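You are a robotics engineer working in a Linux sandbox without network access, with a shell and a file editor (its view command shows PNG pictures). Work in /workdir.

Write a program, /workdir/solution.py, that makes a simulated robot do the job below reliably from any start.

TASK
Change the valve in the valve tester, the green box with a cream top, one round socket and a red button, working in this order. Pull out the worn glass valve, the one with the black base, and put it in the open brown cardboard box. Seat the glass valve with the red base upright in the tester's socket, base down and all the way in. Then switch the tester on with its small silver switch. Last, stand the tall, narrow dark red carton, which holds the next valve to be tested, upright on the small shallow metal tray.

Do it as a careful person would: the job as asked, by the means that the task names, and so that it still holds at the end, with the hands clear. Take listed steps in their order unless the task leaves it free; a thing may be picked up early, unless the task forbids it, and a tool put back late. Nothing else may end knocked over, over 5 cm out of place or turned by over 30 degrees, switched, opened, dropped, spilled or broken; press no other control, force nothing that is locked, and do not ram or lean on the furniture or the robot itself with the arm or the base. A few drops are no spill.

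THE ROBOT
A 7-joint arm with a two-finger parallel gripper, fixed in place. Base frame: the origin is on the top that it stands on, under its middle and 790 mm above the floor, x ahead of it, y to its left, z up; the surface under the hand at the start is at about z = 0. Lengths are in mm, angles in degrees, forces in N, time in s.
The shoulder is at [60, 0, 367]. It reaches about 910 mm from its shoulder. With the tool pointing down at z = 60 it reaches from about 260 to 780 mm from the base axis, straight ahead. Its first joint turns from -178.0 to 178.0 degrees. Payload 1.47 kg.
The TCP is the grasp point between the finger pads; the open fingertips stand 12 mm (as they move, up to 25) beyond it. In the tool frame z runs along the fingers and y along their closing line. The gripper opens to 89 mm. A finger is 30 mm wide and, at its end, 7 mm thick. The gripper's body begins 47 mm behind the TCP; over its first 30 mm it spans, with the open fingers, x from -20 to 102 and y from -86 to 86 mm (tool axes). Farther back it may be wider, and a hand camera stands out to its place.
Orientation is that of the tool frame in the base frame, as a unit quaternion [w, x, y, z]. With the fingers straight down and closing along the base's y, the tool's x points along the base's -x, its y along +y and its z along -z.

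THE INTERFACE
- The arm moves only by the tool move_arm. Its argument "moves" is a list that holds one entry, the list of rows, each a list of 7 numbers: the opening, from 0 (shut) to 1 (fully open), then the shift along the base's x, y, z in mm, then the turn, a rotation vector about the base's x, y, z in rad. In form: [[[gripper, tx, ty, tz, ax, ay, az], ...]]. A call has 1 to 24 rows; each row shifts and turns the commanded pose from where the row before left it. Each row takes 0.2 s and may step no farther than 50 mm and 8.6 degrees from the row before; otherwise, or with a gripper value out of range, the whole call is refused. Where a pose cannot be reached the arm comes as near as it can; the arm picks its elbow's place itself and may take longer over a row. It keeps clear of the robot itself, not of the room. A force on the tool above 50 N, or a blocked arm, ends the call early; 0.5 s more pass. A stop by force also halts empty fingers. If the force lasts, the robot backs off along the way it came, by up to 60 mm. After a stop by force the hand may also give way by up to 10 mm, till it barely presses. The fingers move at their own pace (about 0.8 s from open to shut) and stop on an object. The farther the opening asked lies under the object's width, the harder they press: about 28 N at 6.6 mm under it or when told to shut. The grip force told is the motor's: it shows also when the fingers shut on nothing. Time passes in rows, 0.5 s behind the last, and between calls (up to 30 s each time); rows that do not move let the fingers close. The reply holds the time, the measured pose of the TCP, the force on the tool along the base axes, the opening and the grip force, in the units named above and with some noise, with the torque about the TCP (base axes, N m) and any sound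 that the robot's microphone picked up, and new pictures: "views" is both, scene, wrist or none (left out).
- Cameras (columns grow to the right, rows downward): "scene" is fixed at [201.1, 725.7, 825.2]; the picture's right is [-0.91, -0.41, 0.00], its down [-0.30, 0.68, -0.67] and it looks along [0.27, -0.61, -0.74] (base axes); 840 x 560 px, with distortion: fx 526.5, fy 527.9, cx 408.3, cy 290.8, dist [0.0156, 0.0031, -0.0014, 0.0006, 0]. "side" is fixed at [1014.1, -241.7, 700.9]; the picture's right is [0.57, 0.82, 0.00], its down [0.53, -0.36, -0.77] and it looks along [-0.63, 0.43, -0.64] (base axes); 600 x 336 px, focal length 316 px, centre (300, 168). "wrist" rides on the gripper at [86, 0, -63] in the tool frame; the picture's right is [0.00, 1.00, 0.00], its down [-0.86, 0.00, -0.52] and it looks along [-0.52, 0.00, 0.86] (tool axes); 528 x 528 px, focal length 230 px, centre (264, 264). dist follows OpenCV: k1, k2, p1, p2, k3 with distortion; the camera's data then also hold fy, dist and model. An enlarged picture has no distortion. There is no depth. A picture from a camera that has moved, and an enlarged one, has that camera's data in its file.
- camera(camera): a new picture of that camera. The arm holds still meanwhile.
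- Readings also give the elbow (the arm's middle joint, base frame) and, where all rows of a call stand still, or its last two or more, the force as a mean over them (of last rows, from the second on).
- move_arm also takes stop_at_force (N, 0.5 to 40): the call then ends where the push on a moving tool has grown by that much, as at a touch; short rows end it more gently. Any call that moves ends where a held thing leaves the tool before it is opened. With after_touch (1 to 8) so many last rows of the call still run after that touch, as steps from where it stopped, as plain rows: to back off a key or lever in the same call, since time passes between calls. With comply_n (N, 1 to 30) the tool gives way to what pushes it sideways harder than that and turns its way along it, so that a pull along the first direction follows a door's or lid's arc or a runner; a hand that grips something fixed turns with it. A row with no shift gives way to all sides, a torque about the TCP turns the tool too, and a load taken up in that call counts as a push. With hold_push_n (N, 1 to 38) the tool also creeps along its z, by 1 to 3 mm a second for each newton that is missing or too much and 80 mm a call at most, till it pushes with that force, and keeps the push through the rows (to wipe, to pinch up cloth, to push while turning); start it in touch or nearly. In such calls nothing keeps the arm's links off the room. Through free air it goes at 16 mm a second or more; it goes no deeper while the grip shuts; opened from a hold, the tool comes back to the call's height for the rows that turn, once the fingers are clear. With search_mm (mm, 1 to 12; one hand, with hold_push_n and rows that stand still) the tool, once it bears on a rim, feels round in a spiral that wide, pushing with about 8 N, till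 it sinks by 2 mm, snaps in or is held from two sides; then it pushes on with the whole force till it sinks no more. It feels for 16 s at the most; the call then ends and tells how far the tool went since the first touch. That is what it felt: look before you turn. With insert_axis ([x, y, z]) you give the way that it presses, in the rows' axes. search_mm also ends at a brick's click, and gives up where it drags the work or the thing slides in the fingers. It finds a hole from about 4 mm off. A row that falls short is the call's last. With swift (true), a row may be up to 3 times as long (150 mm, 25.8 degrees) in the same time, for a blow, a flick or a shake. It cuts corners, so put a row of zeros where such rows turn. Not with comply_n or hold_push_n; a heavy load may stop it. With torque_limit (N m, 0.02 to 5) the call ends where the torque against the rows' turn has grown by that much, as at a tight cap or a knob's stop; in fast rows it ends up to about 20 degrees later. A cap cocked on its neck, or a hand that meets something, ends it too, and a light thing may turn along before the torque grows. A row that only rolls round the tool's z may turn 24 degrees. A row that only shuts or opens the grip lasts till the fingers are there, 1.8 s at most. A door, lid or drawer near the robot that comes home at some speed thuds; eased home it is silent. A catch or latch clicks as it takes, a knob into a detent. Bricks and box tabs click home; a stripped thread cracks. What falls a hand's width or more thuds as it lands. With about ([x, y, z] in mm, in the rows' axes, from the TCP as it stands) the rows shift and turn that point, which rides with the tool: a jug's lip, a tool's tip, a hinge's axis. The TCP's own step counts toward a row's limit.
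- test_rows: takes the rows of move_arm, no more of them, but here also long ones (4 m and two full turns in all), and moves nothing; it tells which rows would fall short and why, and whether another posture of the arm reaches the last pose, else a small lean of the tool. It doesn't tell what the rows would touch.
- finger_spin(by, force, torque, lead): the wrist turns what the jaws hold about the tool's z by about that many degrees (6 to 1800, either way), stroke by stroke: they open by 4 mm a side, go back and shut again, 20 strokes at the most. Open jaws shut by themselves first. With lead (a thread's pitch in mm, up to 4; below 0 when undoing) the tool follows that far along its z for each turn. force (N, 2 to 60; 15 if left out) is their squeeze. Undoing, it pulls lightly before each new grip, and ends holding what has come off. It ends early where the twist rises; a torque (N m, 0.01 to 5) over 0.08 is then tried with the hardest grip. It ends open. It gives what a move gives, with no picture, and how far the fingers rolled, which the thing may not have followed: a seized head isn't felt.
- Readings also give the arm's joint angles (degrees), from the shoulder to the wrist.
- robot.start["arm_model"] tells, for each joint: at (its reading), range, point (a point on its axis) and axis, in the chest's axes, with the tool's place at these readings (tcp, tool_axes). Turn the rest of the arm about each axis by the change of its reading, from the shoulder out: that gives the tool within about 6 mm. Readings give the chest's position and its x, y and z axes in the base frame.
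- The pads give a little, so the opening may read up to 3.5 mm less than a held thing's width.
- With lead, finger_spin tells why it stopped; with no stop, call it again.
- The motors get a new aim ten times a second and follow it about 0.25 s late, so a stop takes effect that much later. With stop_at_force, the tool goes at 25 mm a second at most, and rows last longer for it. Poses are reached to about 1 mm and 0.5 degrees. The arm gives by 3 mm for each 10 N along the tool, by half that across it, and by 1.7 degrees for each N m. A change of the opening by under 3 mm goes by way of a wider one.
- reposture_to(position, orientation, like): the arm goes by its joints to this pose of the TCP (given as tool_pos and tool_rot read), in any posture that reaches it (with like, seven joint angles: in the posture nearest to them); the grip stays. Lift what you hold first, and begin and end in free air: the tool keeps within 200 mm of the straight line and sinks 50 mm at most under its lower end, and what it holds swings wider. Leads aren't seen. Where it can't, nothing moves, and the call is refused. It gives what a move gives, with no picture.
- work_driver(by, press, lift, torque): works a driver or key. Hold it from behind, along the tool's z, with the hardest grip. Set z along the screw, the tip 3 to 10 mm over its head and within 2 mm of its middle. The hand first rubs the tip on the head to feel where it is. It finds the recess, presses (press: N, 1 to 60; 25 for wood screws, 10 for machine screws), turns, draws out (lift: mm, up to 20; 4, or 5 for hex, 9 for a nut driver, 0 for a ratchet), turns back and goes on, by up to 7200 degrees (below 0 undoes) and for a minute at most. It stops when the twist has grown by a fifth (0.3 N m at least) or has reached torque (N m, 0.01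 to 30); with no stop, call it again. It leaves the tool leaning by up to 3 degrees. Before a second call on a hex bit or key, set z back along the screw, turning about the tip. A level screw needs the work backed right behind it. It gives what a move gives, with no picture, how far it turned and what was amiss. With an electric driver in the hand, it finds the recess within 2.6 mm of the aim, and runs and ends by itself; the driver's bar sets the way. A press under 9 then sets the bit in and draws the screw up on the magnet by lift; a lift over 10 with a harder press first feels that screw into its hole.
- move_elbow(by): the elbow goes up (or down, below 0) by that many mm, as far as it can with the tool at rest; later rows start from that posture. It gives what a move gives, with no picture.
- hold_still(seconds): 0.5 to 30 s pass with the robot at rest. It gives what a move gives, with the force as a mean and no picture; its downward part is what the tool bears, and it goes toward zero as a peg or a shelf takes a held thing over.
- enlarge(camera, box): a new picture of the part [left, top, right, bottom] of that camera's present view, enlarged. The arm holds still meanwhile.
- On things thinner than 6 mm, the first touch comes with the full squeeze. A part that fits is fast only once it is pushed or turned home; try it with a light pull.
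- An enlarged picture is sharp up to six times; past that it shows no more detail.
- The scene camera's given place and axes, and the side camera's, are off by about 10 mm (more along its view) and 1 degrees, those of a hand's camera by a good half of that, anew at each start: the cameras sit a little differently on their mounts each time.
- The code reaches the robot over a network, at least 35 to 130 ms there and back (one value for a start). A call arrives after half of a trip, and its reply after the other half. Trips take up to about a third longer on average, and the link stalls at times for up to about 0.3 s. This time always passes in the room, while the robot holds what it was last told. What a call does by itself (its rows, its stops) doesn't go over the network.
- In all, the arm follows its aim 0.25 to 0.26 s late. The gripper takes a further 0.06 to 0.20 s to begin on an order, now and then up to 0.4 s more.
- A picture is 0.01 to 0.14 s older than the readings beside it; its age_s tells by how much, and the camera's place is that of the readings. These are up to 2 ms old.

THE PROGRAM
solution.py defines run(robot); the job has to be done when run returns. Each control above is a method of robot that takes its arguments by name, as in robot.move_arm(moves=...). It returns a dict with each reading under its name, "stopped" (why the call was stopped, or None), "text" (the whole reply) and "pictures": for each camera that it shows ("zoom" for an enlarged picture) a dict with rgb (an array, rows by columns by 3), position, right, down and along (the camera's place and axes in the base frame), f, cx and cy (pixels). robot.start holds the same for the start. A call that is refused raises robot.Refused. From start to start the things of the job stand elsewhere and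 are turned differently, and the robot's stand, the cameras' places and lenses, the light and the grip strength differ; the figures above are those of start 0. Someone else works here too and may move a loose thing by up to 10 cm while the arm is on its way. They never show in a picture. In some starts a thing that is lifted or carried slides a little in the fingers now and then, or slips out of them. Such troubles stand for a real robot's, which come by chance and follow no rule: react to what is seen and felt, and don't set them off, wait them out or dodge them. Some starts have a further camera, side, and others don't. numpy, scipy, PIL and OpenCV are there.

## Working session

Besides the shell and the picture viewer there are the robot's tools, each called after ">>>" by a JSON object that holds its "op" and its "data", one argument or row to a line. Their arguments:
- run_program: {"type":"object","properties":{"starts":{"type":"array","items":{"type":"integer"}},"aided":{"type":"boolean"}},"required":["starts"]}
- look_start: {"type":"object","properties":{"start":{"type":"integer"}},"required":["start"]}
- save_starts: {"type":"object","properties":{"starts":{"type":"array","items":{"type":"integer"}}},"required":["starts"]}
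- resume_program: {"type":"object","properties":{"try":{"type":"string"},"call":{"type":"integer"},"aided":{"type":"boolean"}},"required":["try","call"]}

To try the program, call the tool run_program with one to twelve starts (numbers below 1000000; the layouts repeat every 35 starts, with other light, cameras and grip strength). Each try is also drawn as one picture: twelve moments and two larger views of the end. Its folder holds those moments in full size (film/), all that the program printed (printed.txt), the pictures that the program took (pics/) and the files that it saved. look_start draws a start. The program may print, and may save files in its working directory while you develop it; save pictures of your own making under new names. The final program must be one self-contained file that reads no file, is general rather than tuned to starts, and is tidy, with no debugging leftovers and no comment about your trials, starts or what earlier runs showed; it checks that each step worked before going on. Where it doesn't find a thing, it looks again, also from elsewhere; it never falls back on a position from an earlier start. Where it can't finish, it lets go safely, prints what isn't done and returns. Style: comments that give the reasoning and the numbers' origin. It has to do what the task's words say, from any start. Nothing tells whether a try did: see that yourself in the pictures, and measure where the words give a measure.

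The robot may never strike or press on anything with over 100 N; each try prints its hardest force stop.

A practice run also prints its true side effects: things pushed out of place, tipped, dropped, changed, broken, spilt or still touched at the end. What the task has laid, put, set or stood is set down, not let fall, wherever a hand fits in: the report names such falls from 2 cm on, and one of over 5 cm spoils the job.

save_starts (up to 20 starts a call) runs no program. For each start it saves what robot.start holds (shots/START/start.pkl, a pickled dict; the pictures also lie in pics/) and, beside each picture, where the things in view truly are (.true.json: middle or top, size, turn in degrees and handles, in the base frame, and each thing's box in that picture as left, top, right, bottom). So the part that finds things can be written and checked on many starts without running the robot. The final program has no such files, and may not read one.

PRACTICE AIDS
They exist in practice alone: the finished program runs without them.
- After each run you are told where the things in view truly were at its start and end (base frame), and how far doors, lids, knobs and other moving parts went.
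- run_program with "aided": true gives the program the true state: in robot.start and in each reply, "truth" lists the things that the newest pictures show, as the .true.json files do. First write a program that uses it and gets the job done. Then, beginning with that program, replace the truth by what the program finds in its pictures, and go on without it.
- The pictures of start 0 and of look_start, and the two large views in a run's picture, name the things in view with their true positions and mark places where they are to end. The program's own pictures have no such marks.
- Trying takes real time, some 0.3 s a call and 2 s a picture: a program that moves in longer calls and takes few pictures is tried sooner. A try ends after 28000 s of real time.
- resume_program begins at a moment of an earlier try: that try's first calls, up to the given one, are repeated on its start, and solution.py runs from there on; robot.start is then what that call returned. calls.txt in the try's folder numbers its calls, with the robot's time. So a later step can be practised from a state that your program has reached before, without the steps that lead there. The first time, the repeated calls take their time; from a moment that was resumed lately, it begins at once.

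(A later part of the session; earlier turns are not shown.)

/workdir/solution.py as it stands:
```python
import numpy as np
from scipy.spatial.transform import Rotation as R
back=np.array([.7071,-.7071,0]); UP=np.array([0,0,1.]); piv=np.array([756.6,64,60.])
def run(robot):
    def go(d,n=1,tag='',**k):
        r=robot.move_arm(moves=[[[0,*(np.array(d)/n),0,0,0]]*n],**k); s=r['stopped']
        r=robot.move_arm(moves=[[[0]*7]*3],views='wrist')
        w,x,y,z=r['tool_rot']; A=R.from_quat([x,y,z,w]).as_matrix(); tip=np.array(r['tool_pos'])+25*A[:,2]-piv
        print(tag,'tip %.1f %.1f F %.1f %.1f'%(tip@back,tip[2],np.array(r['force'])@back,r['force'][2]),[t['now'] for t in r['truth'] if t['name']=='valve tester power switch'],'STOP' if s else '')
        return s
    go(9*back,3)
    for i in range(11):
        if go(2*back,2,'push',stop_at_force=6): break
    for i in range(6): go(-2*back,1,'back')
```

```bash
cd /workdir; ls; wc -l src/*.py; cat build.sh; cat src/e_job.py
```

```text
__pycache__
build.sh
dev
pics
runs
shots
solution.py
src
start0
tmp
  369 src/a_motion.py
  163 src/b_vision.py
  184 src/c_looks.py
  502 src/d_things.py
  393 src/e_job.py
 1611 total
#!/bin/bash
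# usage: build.sh [dev [hookfile]]
cd /workdir
cat src/a_*.py src/b_*.py src/c_*.py src/d_*.py src/e_*.py > solution.py
if [ "$1" = dev ]; then cat dev/tail.py >> solution.py; [ -n "$2" ] && cat "$2" >> solution.py; fi
python3 -m py_compile solution.py && python3 -m pyflakes solution.py 2>/dev/null; wc -l solution.py


# ---------------------------------------------------------------- the job

class Job:
    HOVER = 70.0  # mm above a grip: the fingertips are then 20 mm over the thing's top
    # The sweep over the bench, as (radius, heading, height) about the arm's first axis. Its poses lie 100 mm over
    # the tallest things of a workbench and short of the lamp, and some 80 mm apart, which suits stereo.
    SWEEP = [(380, -6, 350), (380, 6, 350), (380, 18, 350), (380, 30, 350), (380, 42, 350), (380, 54, 350),
             (490, 56, 340), (610, 52, 320), (600, 40, 320), (490, 42, 340), (490, 29, 340), (490, 16, 340)]
    # Places (radius, heading) whose surroundings, 200 mm each way, together cover the bench within reach.
    SEARCH = [(620, 5), (430, 15), (620, 25), (430, 45), (740, 47)]

    def __init__(self, robot):
        self.robot = robot
        self.arm = Arm(robot)
        self.mount = Mount(self.arm)
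        self.linkage = Linkage(robot.start)
        self.room = Room(self.linkage)
        self.things = self.room.things
        self.last_known = {}

    # ---- moving

    def spheres(self):
        hand = hand_spheres(self.arm.width)
        return np.concatenate([hand, self.arm.held.spheres()]) if self.arm.held else hand

    def station(self, number, spin=0.0):
        """A pose of the sweep. At a pitch of 25 the camera looks about straight down."""
        return np.append(self.linkage.around(*self.SWEEP[number]), [self.SWEEP[number][1] + spin, 25])

    def travel(self, pose):
        arm = self.arm
        if arm.flipped and not arm.held:
            arm.move(*self.room.route(arm.pose, self.station(0), self.spheres()))
            arm.unwind(self.station(0))
        arm.move(*self.room.route(arm.pose, pose, self.spheres()), step=35 if arm.held else 45)

    def back_off(self):
        """Straight up, over the things of the job, and takes stock of what the fingers hold."""
        arm = self.arm
        if arm.held and arm.width < arm.held.width / 2:
            self.last_known[type(arm.held)] = arm.held.out_of(arm.place, arm.axes)
            arm.held = None
            self.robot.hold_still(seconds=2)  # for it to come to rest
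        if arm.pose[2] < 185:
            arm.follow([raised(arm.pose, 185 - arm.pose[2])], step=20)
        if not arm.held and arm.opening < FULL_OPENING:
            arm.grip(FULL_OPENING)

    def vantage(self, target, offset, spin):
        """A roomy pose from which the camera, standing at this offset from over the target, has it in view; or None."""
        over = target + offset
        heading = self.linkage.heading(over) + spin
        # At a pitch of 20, what is straight under the camera shows just clear of the fingers; it is some 280 mm up.
        aimed = min(55, 20 + np.degrees(np.arctan2(-offset @ compass(heading), 280)))
        poses, costs = [], []
        for z in (175, 200, 240, 290):
            for lean in (-15, 0, 15):
                for more in (0, -20, 20):
                    pose = np.array([0, 0, z, heading + more, aimed + lean])
                    poses.append(shifted(pose, (over - tool_axes(pose) @ self.mount.place) * [1, 1, 0]))
                    costs.append(abs(z - 200) / 25 + abs(lean) / 8 + abs(more) / 10)
        return self.room.choose(np.array(poses), np.array(costs), self.spheres())[1]

    # ---- looking

    def look(self, thing=None):
        """A picture from where the hand is, enlarged round the thing if that is small."""
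        arm = self.arm
        if thing and thing.small:
            arm.rest()
            whole = View(self.mount.first_picture, arm, self.mount)
            pixels, side = whole.project(thing.at(thing.edges(whole)[0])), len(whole.rgb)
            margin = 20 * whole.focal / np.linalg.norm(thing.foot - whole.place)
            size = int(np.clip(np.ptp(pixels, axis=0).max() + 2 * margin, side / 6, side))
            left, top = np.clip((pixels.min(0) + pixels.max(0) - size) / 2, 0, side - size).astype(int).tolist()
            picture = self.robot.enlarge(camera="wrist", box=[left, top, left + size, top + size])["pictures"]["zoom"]
        else:
            picture = arm.rest(views="wrist")["pictures"]["wrist"]
        view = View(picture, arm, self.mount)
        if arm.held and type(thing) is not type(arm.held):
            view.hidden.append(arm.held.at(arm.held.corners(5)))
        return view

    def look_at(self, target, offsets=(0 * UP,), spins=(0,)):
        """Pictures of the target from these offsets and with these turns of the hand, as far as the arm gets there."""
        views = []
        for offset in offsets:
            for spin in spins:
                pose = self.vantage(target, offset, spin)
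                if pose is not None:
                    self.travel(pose)
                    views.append(self.look())
        return views

    def survey(self, attempt):
        """Maps the bench, calibrates the camera on the tester's panel and finds the things of the job."""
        poses = [self.station(number, 15 * attempt) for number in range(len(self.SWEEP))]
        if attempt == 0:
            self.arm.unwind(poses[0])
        elif Lamp in self.things:
            self.travel(poses[0])
        views = []
        for pose in poses:
            self.arm.move(pose, step=45)
            views.append(self.look())
        # Most of the ground in view is bare bench, which is grey: its tint is the camera's colour cast.
        self.mount.bench_tint += np.nanmedian([sample(tint(view), view.project(GROUND[40:130:2, 80:190:2])) for view in views], (0, 1, 2))
        area = GROUND[0, 0, :2], GROUND[-1, -1, :2]
        spot, _ = next(Plan(views, None, *area).best(Tester.score, Tester.yaws))
        tester = Tester([*spot[:2], 0], turn_z(spot[2])).calibrated(views)
        self.things[Lamp] = Lamp(tester.foot, tester.axes)
        self.room.set_fixtures(relief(views))
        # Only pictures with the hand turned tell a sideways error of the camera's seat from one of the panel's place.
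        tester = tester.calibrated(views + self.look_at(tester.foot, spins=(70, 0, -70)))
        plan = Plan(views, relief(views), *area)
        self.room.set_fixtures(plan.heights)
        self.room.note(tester)
        for kind in (Box, Tray, Carton, RedValve, WornValve):
            self.recognise(kind, plan)
        return True

    def recognise(self, kind, plan):
        thing = kind.find(plan)
        if not thing and issubclass(kind, Valve) and Tester in self.things:
            if kind is WornValve or kind in self.last_known:
                thing = kind.find_on(self.things[Tester], plan.heights)
        if not thing and issubclass(kind, Item) and kind in self.last_known:
            thing = kind.find_fallen(plan, self.room)
        if thing and thing.upright:
            self.room.note(thing)
        elif thing:
            self.things[kind] = thing
        return thing

    def need(self, kind):
        """The thing; if it is lost, it is looked for where it was last and then all over the bench, twice over."""
        if kind in self.things:
            return self.things[kind]
        last = self.last_known.get(kind)
        places = [self.linkage.around(*place) for place in self.SEARCH]
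        if last:
            places = [last.middle] + sorted(places, key=lambda place: np.linalg.norm(place - last.middle))
        for spin in (0, 25):
            for place in places:
                # Five pictures some 80 mm apart, from the nearest stretch that the camera can stand over.
                radius, frame = np.linalg.norm((place - self.linkage.shoulder)[:2]), turn_z(self.linkage.heading(place))
                offsets = np.array([(-30, 0, 0), (-30, 80, 0), (-100, 45, 0), (-100, -45, 0), (-30, -80, 0)], float)
                offsets[:, 0] += np.clip(radius, 420, 800) - radius + spin
                views = self.look_at(place, offsets @ frame.T, [spin])
                if len(views) < 3:
                    continue
                thing = self.recognise(kind, Plan(views, relief(views), place[:2] - 200, place[:2] + 200))
                if kind is Carton and thing and not thing.upright:
                    # Its flanks show how it is rolled and which end is its top.
                    views += self.look_at(thing.middle, [130 * compass(bearing(thing.axes[:, 2]) + a) for a in (-90, 90)])
                    thing = self.things[kind] = thing.fitted(views, kind.fallen_play)[0].righted(views)
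                if thing:
                    # Dark clutter can pass for the worn valve, so off the tester that needs a close look as well.
                    distinct = kind is not WornValve or thing.foot[2] >= Tester.floor
                    thing.vouched = distinct and bool(last) and np.linalg.norm(thing.middle - last.middle) < 6
                    return thing
        raise Missing(f"the {kind.name} isn't found")

    def forget(self, kind):
        """Takes a thing out of the room, keeping only where to look for it first."""
        self.last_known[kind] = self.things.pop(kind)
        return self.last_known[kind]

    def confirm(self, kind):
        """Looks whether a thing is still where it was seen; gives the small shift by which its place was off."""
        believed = self.things[kind]
        seen, share = believed.fitted([self.look(believed)])
        if share < kind.sure:
            if believed.vouched:
                return np.zeros(3)
            self.forget(kind)
            raise Trouble(f"the {kind.name} is no longer where it was")
        self.things[kind], seen.vouched = seen, believed.vouched
        if np.abs(seen.at(seen.corners()) - believed.at(seen.corners())).max() > 6:
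            raise Trouble(f"the {kind.name} has shifted")
        return seen.foot - believed.foot

    def check_grip(self):
        """Looks at the held thing, which may have slid down in the fingers or swung about the line they close on."""
        arm = self.arm
        believed = arm.held.out_of(arm.place, arm.axes)
        view = self.look(believed)
        fits = []
        for slide in (0, 8, -8, 16, -16, 24):
            for swing in (0, -10, 10):
                guess = arm.held.out_of(arm.place - slide * UP, arm.axes @ turn([0, swing, 0]))
                fits.append(guess.fitted([view], (10, 2, 10, 0, 10, 0), arm.axes))
        seen, share = max(fits, key=lambda fit: fit[1])
        # One picture tells the distance to about 2 mm, so the place known from before the grip is kept within that.
        if share > seen.sure and np.linalg.norm(seen.at(seen.corners()) - believed.at(seen.corners()), axis=1).max() > 4.5:
            arm.held = seen.into(arm.place, arm.axes)

    # ---- taking and putting

    def plan_put(self, held, place):
        """(cost, pose) of the best pose that stands a thing, held in this way, on the place."""
        up = held.axes[:, 2]
        spots = np.repeat(place.spots(), len(SPINS), 0)
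        spins = np.resize(SPINS, len(spots))
        poses = np.column_stack([spots[:, :3], self.linkage.heading(spots[:, :3]) + spins,
                                 np.degrees(np.arctan2(up[0], -up[2])) + spots[:, 3]])
        axes = tool_axes(poses)
        poses[:, :2] -= axes[:, :2] @ held.middle
        poses[:, 2] -= (axes[:, 2] @ held.at(held.corners()).T).min(1)
        costs = spots[:, 4] + np.abs(spins) / 40 + place.askew(axes @ held.axes)
        return self.room.choose(poses, costs, hand_spheres(held.width + 20), place.hover, type(held))

    def plan_take(self, thing, place):
        """(cost, pose) of the grip that is best for taking the thing and for setting it down together."""
        best = (np.inf, None)
        for poses, costs in thing.grips(self.linkage.heading(thing.foot)):
            if costs.min() < best[0]:
                cost, pose = self.room.choose(poses, costs, hand_spheres(thing.opening), self.HOVER, type(thing))
                if cost < best[0]:
                    cost += self.plan_put(thing.gripped(pose[:3], tool_axes(pose)), place)[0]
                if cost < best[0]:
                    best = cost, pose
        return best

    def take(self, kind, pose):
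        arm = self.arm
        # A valve in the socket is where the socket is, and the panel is much the plainer to see.
        seated, opening = self.things[Tester].holds(self.things[kind]), self.things[kind].opening
        self.travel(raised(pose, self.HOVER))
        pose = shifted(pose, self.confirm(Tester if seated else kind))
        arm.grip(opening)
        arm.move(raised(pose, self.HOVER))
        arm.trim()
        arm.move(pose, step=10, stop_at_force=4)
        if kind is not WornValve and not seated and self.things[kind].upright:
            arm.move(shifted(pose, self.confirm(kind)), step=10)
        arm.trim()
        arm.grip(0)
        arm.rest()
        thing = self.forget(kind)
        if abs(arm.width - kind.width) > 5:
            arm.grip(opening)
            raise Trouble(f"the fingers didn't get the {kind.name}")
        arm.held = thing.gripped(arm.place, arm.axes)
        arm.move(raised(arm.pose, self.HOVER), step=12)

    def lower(self, pose, place):
        """Lowers the held thing till it touches; tells whether that was on the place's floor."""
        arm = self.arm
        touched = arm.follow([raised(pose, place.rim + 8)], step=10, stop_at_force=4)
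        if not touched:
            arm.trim()
            touched = arm.follow([raised(pose, -20)], step=10, stop_at_force=4)
        arm.rest()
        return touched and arm.place[2] - pose[2] < place.leeway

    def put(self, place):
        """Sets the held thing down and checks on it; tells whether it went down there."""
        arm, kind = self.arm, type(self.arm.held)

        def hover(nudge):
            pose = self.plan_put(arm.held, place)[1]
            if pose is None:
                raise Trouble(f"the hand has no room at the {place.name}")
            pose = shifted(pose, turn_z(pose[3]) @ [*nudge, 0])
            self.travel(raised(pose, place.hover))
            return pose

        pose = hover((0, 0))
        # With the hand leaning far, the camera sees the held thing end on, and the small tray is hidden behind it.
        leaning = abs(pose[4]) > 47
        if type(place) in ((Box, Tester) if leaning else (Box, Tester, Tray)):
            self.confirm(type(place))
            place = self.things[type(place)]
        # If it meets a rim, it has either just slid or the aim is off by more than the socket's play of 2.5 mm.
        for nudge in ((0, 0), (0, 0), (3, 0), (-3, 0), (0, 3), (0, -3), (6, 0), (-6, 0)):
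            if kind is not WornValve and not leaning and arm.held.out_of(arm.place, arm.axes).axes[2, 2] > 0.8:
                self.check_grip()
            pose = hover(nudge)
            if self.lower(pose, place):
                break
            arm.move(raised(pose, place.hover), step=20)
        else:
            return False
        self.things[kind] = arm.held.out_of(pose[:3], tool_axes(pose))
        arm.held = None
        arm.grip(kind.width + 20)
        arm.move(raised(pose, place.hover), step=20)
        if type(place) is Bench:
            self.forget(kind)
        elif type(place) is not Box:
            self.confirm(kind)
        elif not (place.is_filled(self.look()) or any(map(place.is_filled, self.look_at(place.foot)))):
            self.forget(kind)
            raise Trouble(f"the {kind.name} doesn't show in the box")
        return True

    def bring(self, kind, goal):
        """One try at getting a thing to its place; tells whether it is there.

        A thing that no one grip can both take and put, as is likely if it lies, first goes to a free spot of the bench.
        """
        arm, place = self.arm, self.need(goal)
        if not arm.held:
            thing = self.need(kind)
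            if place.holds(thing):
                return True
            pose = self.plan_take(thing, place)[1]
            if pose is None:
                place = Bench(self.room, thing)
                pose = self.plan_take(thing, place)[1]
            if pose is None:
                self.forget(kind)
                raise Trouble(f"the hand has no room to take the {kind.name}")
            self.take(kind, pose)
        elif self.plan_put(arm.held, place)[1] is None:
            place = Bench(self.room, self.last_known[kind])
        if not self.put(place):
            # It can't be sitting in the fingers as it seems to, so it is set aside and taken anew.
            self.put(Bench(self.room, self.last_known[kind]))
        return kind in self.things and self.things[goal].holds(self.things[kind])

    # ---- the switch

    def switch_on(self, attempt):
        """Tips the lever toward the back with the flat of the shut fingers; tells whether the display is lit."""
        arm, tester = self.arm, self.need(Tester)
        back, heading = tester.axes[:, 1], self.linkage.heading(tester.foot)
        # The fingertips start 32 mm in front of the pivot and 13 mm over the panel, which clears the lever's collar.
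        tips = tester.at(Tester.SWITCH + [0, -32, 13])
        poses = np.array([[*tips, heading + wrap(tester.yaw + side - heading), pitch] for side in (180, 0) for pitch in (15, 5, 25)])
        poses[:, :3] -= fingertip(0) * tool_axes(poses)[..., 2]
        costs = np.abs(poses[:, 3] - heading) / 40 + np.abs(poses[:, 4] - 15) / 5
        pose = self.room.choose(poses, costs, hand_spheres(0), self.HOVER, Tester)[1]
        if pose is None:
            raise Trouble("the hand has no room at the switch")
        self.travel(raised(pose, self.HOVER))
        pose = shifted(pose, self.confirm(Tester))
        arm.grip(0)
        arm.move(pose, step=10, stop_at_force=4)
        arm.trim()
        # The lever takes about 3 N and catches only near its end, so the last millimetres are crept till it stops.
        if not arm.follow([shifted(pose, 23 * back)], step=4, stop_at_force=12):
            arm.follow([shifted(pose, (29 + attempt) * back)], step=0.6, stop_at_force=5 + attempt)
        arm.move(pose, raised(pose, self.HOVER), step=15)
        arm.grip(FULL_OPENING)
        return any(tester.is_on(view) for view in self.look_at(tester.at(Tester.DISPLAY.mean(0))))

    # ---- the whole

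    def finish(self, attempt):
        """Leaves the hand empty and clear. What it still holds is set on a free spot, or failing that where it is."""
        arm = self.arm
        if arm.held and attempt < 2:
            self.put(Bench(self.room, self.last_known[type(arm.held)]))
        elif arm.held:
            arm.follow([raised(arm.pose, 20 - arm.pose[2])], step=10, stop_at_force=4)
            width, arm.held = arm.held.width, None
            arm.grip(width + 20)
        self.back_off()
        return not arm.held

    def persist(self, step, attempts):
        """Tries a step till it tells that it has worked."""
        for attempt in range(attempts):
            try:
                if attempt:
                    self.back_off()
                if step(attempt):
                    return True
            except Missing as missing:
                print("Giving up:", missing)
                break
            except (Trouble, self.robot.Refused) as trouble:
                print("Trying again:", trouble)
                self.room.mishaps.append(self.arm.pose)
        return False


def run(robot):
    job = Job(robot)
    steps = [("finding the valve tester", job.survey, 3),
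             ("putting the worn valve in the box", lambda attempt: job.bring(WornValve, Box), 8),
             ("seating the new valve", lambda attempt: job.bring(RedValve, Tester), 8),
             ("switching the tester on", job.switch_on, 4),
             ("standing the carton on the tray", lambda attempt: job.bring(Carton, Tray), 8)]
    while steps and job.persist(*steps[0][1:]):
        steps.pop(0)
    job.persist(job.finish, 4)
    print("Not done: " + "; ".join(step[0] for step in steps) if steps else "All steps are done.")
```

```bash
cd /workdir; cat src/a_motion.py
```

```text
"""Changes the valve in the valve tester, switches the tester on and stands the next valve's carton on the tray.

Everything is found with the hand camera. A sweep over the bench gives a relief map (stereo from the arm's own
motion) and the things of the job, which are fitted to the pictures as shapes of known size. Grips, places and ways
are chosen for the room that they leave the hand. Each thing is looked at again just before it is needed, set down
by touch and checked; whatever has moved, slid or fallen is looked for and the step is taken up again.

Lengths are in mm and angles in degrees. A pose is (x, y, z, yaw, pitch) of the TCP: the fingers always close along
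a level line, yaw is the side on which the camera stands, and pitch leans the fingertips toward that side.
"""
import cv2
import numpy as np
from scipy import ndimage
from scipy.optimize import least_squares
from scipy.sparse.csgraph import dijkstra
from scipy.spatial.transform import Rotation

UP = np.array([0.0, 0.0, 1.0])
FULL_OPENING = 89.0
# The relief map covers the bench as far as the arm reaches, in cells about as fine as stereo is sure.
CELL = 5.0
GROUND = np.stack(np.meshgrid(np.arange(100, 1001, CELL), np.arange(-400, 901, CELL), [0.0], indexing="ij"), -1)[:, :, 0]


class Trouble(Exception):
    """A step went wrong in a way that a fresh look and another try may mend."""


class Missing(Exception):
    """A thing isn't found anywhere on the bench."""


# ---------------------------------------------------------------- geometry

def unit(v):
    return v / np.maximum(np.linalg.norm(v, axis=-1, keepdims=True), 1e-9)


def wrap(degrees, period=360.0):
    return (degrees + period / 2) % period - period / 2


def compass(degrees):
    return np.array([np.cos(np.radians(degrees)), np.sin(np.radians(degrees)), 0.0])


def bearing(v):
    return np.degrees(np.arctan2(v[..., 1], v[..., 0]))


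def turn_z(degrees):
    return np.column_stack([compass(degrees), compass(degrees + 90), UP])


def turn(degrees):
    """The matrix of a rotation vector."""
    return Rotation.from_rotvec(np.radians(degrees)).as_matrix()


def tool_axes(poses):
    yaw, pitch = np.radians(poses[..., 3]), np.radians(poses[..., 4])
    cy, sy, cp, sp = np.cos(yaw), np.sin(yaw), np.cos(pitch), np.sin(pitch)
    return np.stack([np.stack([cy * cp, sy, cy * sp], -1),
                     np.stack([sy * cp, -cy, sy * sp], -1),
                     np.stack([sp, 0 * sp, -cp], -1)], -2)


def shifted(pose, by):
    return pose + np.append(by, [0, 0])


def raised(pose, by):
    return shifted(pose, by * UP)


def distance(a, b):
    """Between poses; a degree moves the hand's far parts by about 2 mm."""
    return np.linalg.norm((a - b) * [1, 1, 1, 2, 2], axis=-1)


def between(corners, step, swing):
    """Poses along a chain of poses, at most `step` mm and `swing` degrees apart."""
    out = []
    for a, b in zip(corners, corners[1:]):
        d = b - a
        count = int(np.ceil(max(np.linalg.norm(d[:3]) / step, np.hypot(*d[3:]) / swing, 1e-9)))
        out += [a + d * (i + 1) / count for i in range(count)]
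    return np.array(out)


# ---------------------------------------------------------------- the arm and the room it needs

def fingertip(opening):
    """How far the fingertips stand beyond the TCP: they swing on an arc, from 12 mm when open to 25 when shut."""
    return 25.0 - 13.0 * (opening / FULL_OPENING) ** 3


def hand_spheres(opening):
    """Spheres (x, y, z, radius; tool axes) that fill the camera, the wrist, the gripper's body and the fingers."""
    half, tip = opening / 2, fingertip(opening)
    spheres = [(92, 0, -74, 24), (68, 0, -105, 16)]
    spheres += [(-42, y, z, 16) for y in (-7, 7) for z in (-91, -109)]
    spheres += [(0, 0, z, 46) for z in (-165, -205, -250)]
    for y in (-30, 0, 30):
        spheres += [(0, y, -68, 23), (0, y, -98, 31), (0, 0.6 * y, -128, 38)]
    for side in (-1, 1):
        spheres += [(x, side * (half + 4), tip - back, 4.5) for x in (-11, 0, 11) for back in (4, 18)]
        for x in (-7, 7):
            spheres += [(x, side * (half + 12), tip - 34, 10), (x, side * (half + 20), tip - 52, 14)]
        spheres.append((0, side * (0.75 * half + 36), -62, 18))
    return np.array(spheres, float)


class Linkage:
    """The arm's proportions, from its model: tells which poses it takes with the elbow up, and where its links lie."""

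    def __init__(self, start):
        model = start["arm_model"]
        point, axis = np.array(model["point"]), np.array(model["axis"])
        self.shoulder = np.array(start["chest position"]) + point[1]
        self.upper = np.linalg.norm(point[3] - point[1])
        self.fore = np.linalg.norm(point[5] - point[3])
        self.kink = np.arccos(abs(unit(point[5] - point[3]) @ axis[4]))
        # The last joint's axis passes the wrist's hinge at a distance.
        to_tcp = np.array(model["tcp"]) - point[5]
        self.hand = abs(to_tcp @ axis[6])
        self.offset = np.sqrt(to_tcp @ to_tcp - self.hand ** 2)

    def heading(self, places):
        return bearing(places - self.shoulder)

    def around(self, radius, heading, z=0.0):
        return self.shoulder * [1, 1, 0] + radius * compass(heading) + z * UP

    def solve(self, poses):
        """Which poses lie well within the joints' ranges, and for each some points along the forearm's two sides."""
        axes = tool_axes(poses)
        x, z = axes[..., 0], axes[..., 2]
        knuckle = poses[:, :3] - self.hand * z
        forearm = unit((knuckle - self.shoulder) * [1, 1, 0])
        ahead = unit(forearm - z * np.sum(forearm * z, 1, keepdims=True))
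        sideways = np.cross(z, ahead)
        # The wrist's place and the forearm's direction depend on each other; a few rounds settle both.
        for _ in range(8):
            bent, leaning = (np.sum(forearm * way, 1, keepdims=True) for way in (ahead, sideways))
            leaning -= np.clip(leaning, -0.1, 0.1)  # the elbow takes up a lean of 6 degrees by swinging a little
            across = unit((np.abs(bent) + 0.05) * ahead + np.sign(bent) * leaning * sideways)
            wrist = knuckle - self.offset * across
            span = wrist - self.shoulder
            out, reach = unit(span * [1, 1, 0]), np.linalg.norm(span, axis=1)
            cosine = (reach ** 2 + self.fore ** 2 - self.upper ** 2) / (2 * reach * self.fore)
            slope = np.arcsin(span[:, 2] / reach) - np.arccos(np.clip(cosine, -1, 1)) - self.kink
            forearm = out * np.cos(slope)[:, None] + UP * np.sin(slope)[:, None]
        hinge = np.cross(across, z)
        twist = np.degrees(np.arccos(np.clip(np.sum(hinge * np.cross(UP, out), 1), -1, 1)))
        bend = np.degrees(np.arctan2(np.sum(forearm * across, 1), np.sum(forearm * z, 1)))
        roll = np.degrees(np.arccos(np.clip(np.sum(across * x, 1), -1, 1)))
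        # Near a straight wrist, a sideways lean would spin the forearm; well bent back, the wrist may twist far.
        easy = ((reach < self.upper + self.fore - 6) & (reach > 200) & (bend > -78) & (roll < 155)
                & (twist < np.where(bend < -30, 110, 50)))
        links = [wrist + side * 42 * hinge - back * forearm for side in (-1, 1) for back in (0, 70, 140, 210)]
        return easy, np.stack(links, 1)


class Room:
    """What the arm must keep off: the known things by their shapes, and all else by the relief map."""

    AMPLE = 20.0  # mm; well over the errors of the map and of the arm together
    ROOMY = 25.0  # the same on the way, where rows cut corners by a few millimetres

    def __init__(self, linkage):
        self.linkage = linkage
        self.things = {}
        self.mishaps = []  # poses at which something went wrong
        self.random = np.random.default_rng(0)
        self.set_fixtures(np.zeros(GROUND.shape[:2]))

    def set_fixtures(self, heights):
        """Tables the distance to the relief, from the distances sideways on each level."""
        levels = np.arange(0, 340, CELL, dtype=np.float32)
        aside = np.array([cv2.distanceTransform(np.uint8(heights < z), cv2.DIST_L2, cv2.DIST_MASK_PRECISE) for z in levels])
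        squares = (np.minimum(aside, 200) * CELL) ** 2
        self.field = np.sqrt(np.dstack([(squares + (levels[:, None, None] - z) ** 2).min(0) for z in levels]))
        self.heights = heights

    def note(self, thing):
        """Keeps a thing's true shape and takes its blurred image out of the map.

        Stereo widens everything by about 10 mm a side, so what is then left beside it under three cells wide is
        more of that image.
        """
        self.things[type(thing)] = thing
        heights = np.where(thing.covers(GROUND, 11), 0, self.heights)
        self.set_fixtures(np.where(thing.covers(GROUND, 30), ndimage.grey_opening(heights, 3), heights))

    def gap(self, points, ignore=None):
        cells = np.moveaxis((points - GROUND[0, 0]) / CELL, -1, 0)
        gap = np.minimum(points[..., 2], 3 + ndimage.map_coordinates(self.field, cells, order=1, mode="nearest"))
        for kind, thing in self.things.items():
            for centre, axes, size in thing.blocks() if kind is not ignore else ():
                out = np.abs((points - centre) @ axes) - np.asarray(size) / 2
                gap = np.minimum(gap, np.linalg.norm(np.maximum(out, 0), axis=-1) + np.minimum(out.max(-1), 0))
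        return gap

    def clearance(self, poses, spheres, ignore=None):
        """The least gap round the hand and the forearm (50 mm thick) at each pose; far below 0 if out of reach."""
        easy, links = self.linkage.solve(poses)
        result = np.full(len(poses), -1000.0)
        for some in np.split(np.flatnonzero(easy), range(500, easy.sum(), 500)) if easy.any() else ():
            centres = poses[some, None, :3] + spheres[:, :3] @ tool_axes(poses[some]).transpose(0, 2, 1)
            result[some] = np.minimum((self.gap(centres, ignore) - spheres[:, 3]).min(1),
                                      self.gap(links[some], ignore).min(1) - 50)
        return result

    def choose(self, poses, costs, spheres, rise=0.0, ignore=None):
        """(cost, pose) of the best pose that is clear up to `rise` above it. Halving an ample gap costs about 10."""
        best = (np.inf, None)
        for mishap in self.mishaps:
            # The next try there is made with the hand turned, so it neither sees nor meets just the same again.
            costs = costs + 8 * (np.abs(poses - mishap)[:, [0, 1, 3]] < 25).all(1)
        order = np.argsort(costs, kind="stable")
        for batch in np.array_split(order, len(order) // 200 + 1):
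            if not len(batch) or costs[batch[0]] >= best[0]:
                break
            gaps = np.min([self.clearance(raised(poses[batch], up), spheres, ignore)
                           for up in np.linspace(0, rise, int(rise / 30) + 1)], 0)
            total = costs[batch] + np.where(gaps > 1.5, 14 * np.log(self.AMPLE / np.clip(gaps, 1, self.AMPLE)), np.inf)
            if total.min() < best[0]:
                best = total.min(), poses[batch[total.argmin()]]
        return best

    def route(self, a, b, spheres):
        """The corners of a short and roomy way from a to b: straight, or up and over, or else through a roadmap."""
        ends = np.maximum(self.clearance(np.array([a, b]), spheres), 4) - 2
        lifts = [[raised(end, max(0, z - end[2])) for end in (a, b)] for z in (0, 150, 175, 200, 240)]
        for lift in lifts:
            poses = between([a, *lift, b], 15, 6)
            # No way is roomier than its ends, but it has to widen away from them.
            near_ends = np.minimum(ends[0] + distance(poses, a) / 8, ends[1] + distance(poses, b) / 8)
            if (self.clearance(poses, spheres) >= np.minimum(self.ROOMY, near_ends)).all():
                return [*lift, b]
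        # Poses strewn round the straight way, each turned like one of its ends or plainly along the arm.
        count, draw = 900, self.random
        nodes = a + (b - a) * np.clip(draw.uniform(-0.3, 1.3, (count, 3)), 0, 1)[:, [0, 0, 0, 1, 2]]
        nodes[:, :2] += draw.normal(0, 1, (count, 2)) * draw.uniform(10, 130, (count, 1))
        nodes[:, 2] = draw.uniform(min(a[2], b[2]), 330, count)
        nodes[::3, 3] = self.linkage.heading(nodes[::3, :3])
        nodes[::4, 4] = 10
        nodes = np.concatenate([np.concatenate(lifts[1:]), nodes[self.clearance(nodes, spheres) > 8]])
        nodes = np.concatenate([[a], nodes, [b]])
        nearest = np.argsort(distance(nodes[:, None], nodes), 1)[:, 1:]
        pairs = {tuple(sorted((i, j))) for i, row in enumerate(nearest) for j in row[:60 if i in (0, len(nodes) - 1) else 9]}
        nodes = self.cheapest(nodes, sorted(pairs), spheres)
        return list(self.cheapest(nodes, list(zip(*np.triu_indices(len(nodes), 1))), spheres)[1:])

    def cheapest(self, nodes, pairs, spheres):
        """The best chain from the first node to the last along these links. Narrow stretches count many times over."""
        links = [between(nodes[list(pair)], 15, 6) for pair in pairs]
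        poses = np.concatenate(links)
        gaps = self.clearance(poses, spheres)
        # The hand may leave wherever it has come to stand.
        gaps = np.where(distance(poses, nodes[0]) < 35, np.maximum(gaps, 2), gaps)
        weights = np.where(gaps > 1, (self.ROOMY / np.clip(gaps, 1, self.ROOMY)) ** 3, np.inf)
        tolls = np.full((len(nodes),) * 2, np.inf)
        for (i, j), part in zip(pairs, np.split(weights, np.cumsum([len(link) for link in links]))):
            tolls[i, j] = 10 + (distance(nodes[i], nodes[j]) + 1) * part.mean()
        _, before = dijkstra(tolls, directed=False, indices=len(nodes) - 1, return_predecessors=True)
        if before[0] < 0:
            raise Trouble("there is no clear way for the arm")
        chain = [0]
        while before[chain[-1]] >= 0:
            chain.append(before[chain[-1]])
        return nodes[chain]


class Arm:
    """Turns poses into the robot's relative rows. `pose` is where the tool is meant to be, `place` where it is."""

    def __init__(self, robot):
        self.robot = robot
        self.opening = FULL_OPENING
        self.held = None  # the thing in the fingers, in the tool's axes
        self.read(robot.start)
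        self.adopt_reading()

    def read(self, reply):
        self.reply = reply
        w, x, y, z = reply["tool_rot"]
        self.place = np.array(reply["tool_pos"], float)
        self.axes = Rotation.from_quat([x, y, z, w]).as_matrix()
        self.width = max(reply["width"], 0.0)

    def adopt_reading(self, near_yaw=0.0):
        x, y, z = self.axes.T
        yaw = near_yaw + wrap(bearing(y) + 90 - near_yaw)
        self.pose = np.append(self.place, [yaw, np.degrees(np.arctan2(x[2], -z[2]))])
        self.aim_axes = self.axes

    def send(self, rows, **options):
        rows = [[self.opening / FULL_OPENING] + [float(v) for v in row] for row in rows]
        self.read(self.robot.move_arm(moves=[rows], **options))
        if self.reply["stopped"]:
            self.adopt_reading(self.pose[3])
            if "blocked" in self.reply["stopped"]:
                raise Trouble("the arm has met something")
        if self.held and self.width < self.held.width / 2:
            raise Trouble(f"the {self.held.name} slipped out of the fingers")
        return self.reply

    def follow(self, corners, step=40.0, **options):
        """Goes through these poses in rows of at most `step` mm; tells whether it was stopped on the way."""
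        poses = between([self.pose] + list(corners), step, 7.5)
        for first in range(0, len(poses), 24):
            rows = []
            for pose in poses[first:first + 24]:
                axes = tool_axes(pose)
                rows.append([*(pose - self.pose)[:3], *Rotation.from_matrix(axes @ self.aim_axes.T).as_rotvec()])
                self.pose, self.aim_axes = pose, axes
            if self.send(rows, **options)["stopped"]:
                return True
        return False

    def move(self, *corners, **options):
        """A move that is to touch nothing."""
        if self.follow(corners, **options):
            reason = self.reply["stopped"]
            self.rest()
            raise Trouble(reason)

    def rest(self, **options):
        return self.send([[0] * 6] * 2, **options)

    def trim(self):
        """Takes out the few millimetres by which a long move ends off its aim."""
        for _ in range(3):
            error = self.pose[:3] - self.place
            twist = Rotation.from_matrix(self.aim_axes @ self.axes.T).as_rotvec()
            if np.linalg.norm(error[:2]) < 0.6 and abs(error[2]) < 1.5:
                break
            if np.linalg.norm(error) > 20 or np.linalg.norm(twist) > 0.12:
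                self.adopt_reading(self.pose[3])
                raise Trouble("the arm falls short of its aim")
            self.send([[*error, *twist], [0] * 6])

    def grip(self, opening):
        self.opening = opening
        self.send([[0] * 6])

    @property
    def flipped(self):
        """Passing a straight shoulder or wrist, a link may spin half round; planned poses twist one by 110 at most."""
        return max(abs(self.reply["joint angles"][joint]) for joint in (2, 4)) > 115

    def unwind(self, pose):
        """Goes by the joints to a pose over the bench, in the plain posture (elbow up) that Linkage reckons with."""
        # With the elbow up and the last joint at its middle, the way there is short.
        if self.flipped:
            self.read(self.robot.move_elbow(by=300))
        roll = self.reply["joint angles"][6]
        count = int(abs(roll) / 22) + 1
        rows = np.tile([0, 0, 0, *self.axes[:, 2]], (count, 1)) * np.radians(roll / count)
        self.send(-rows)
        x, y, z, w = Rotation.from_matrix(tool_axes(pose)).as_quat()
        try:
            self.read(self.robot.reposture_to(position=pose[:3].tolist(), orientation=[w, x, y, z],
                                              like=[pose[3], -25, 0, 135, 0, 45, 0]))
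        except self.robot.Refused:
            self.send(rows)  # the present posture serves too, if with less room
        self.adopt_reading(pose[3])
```

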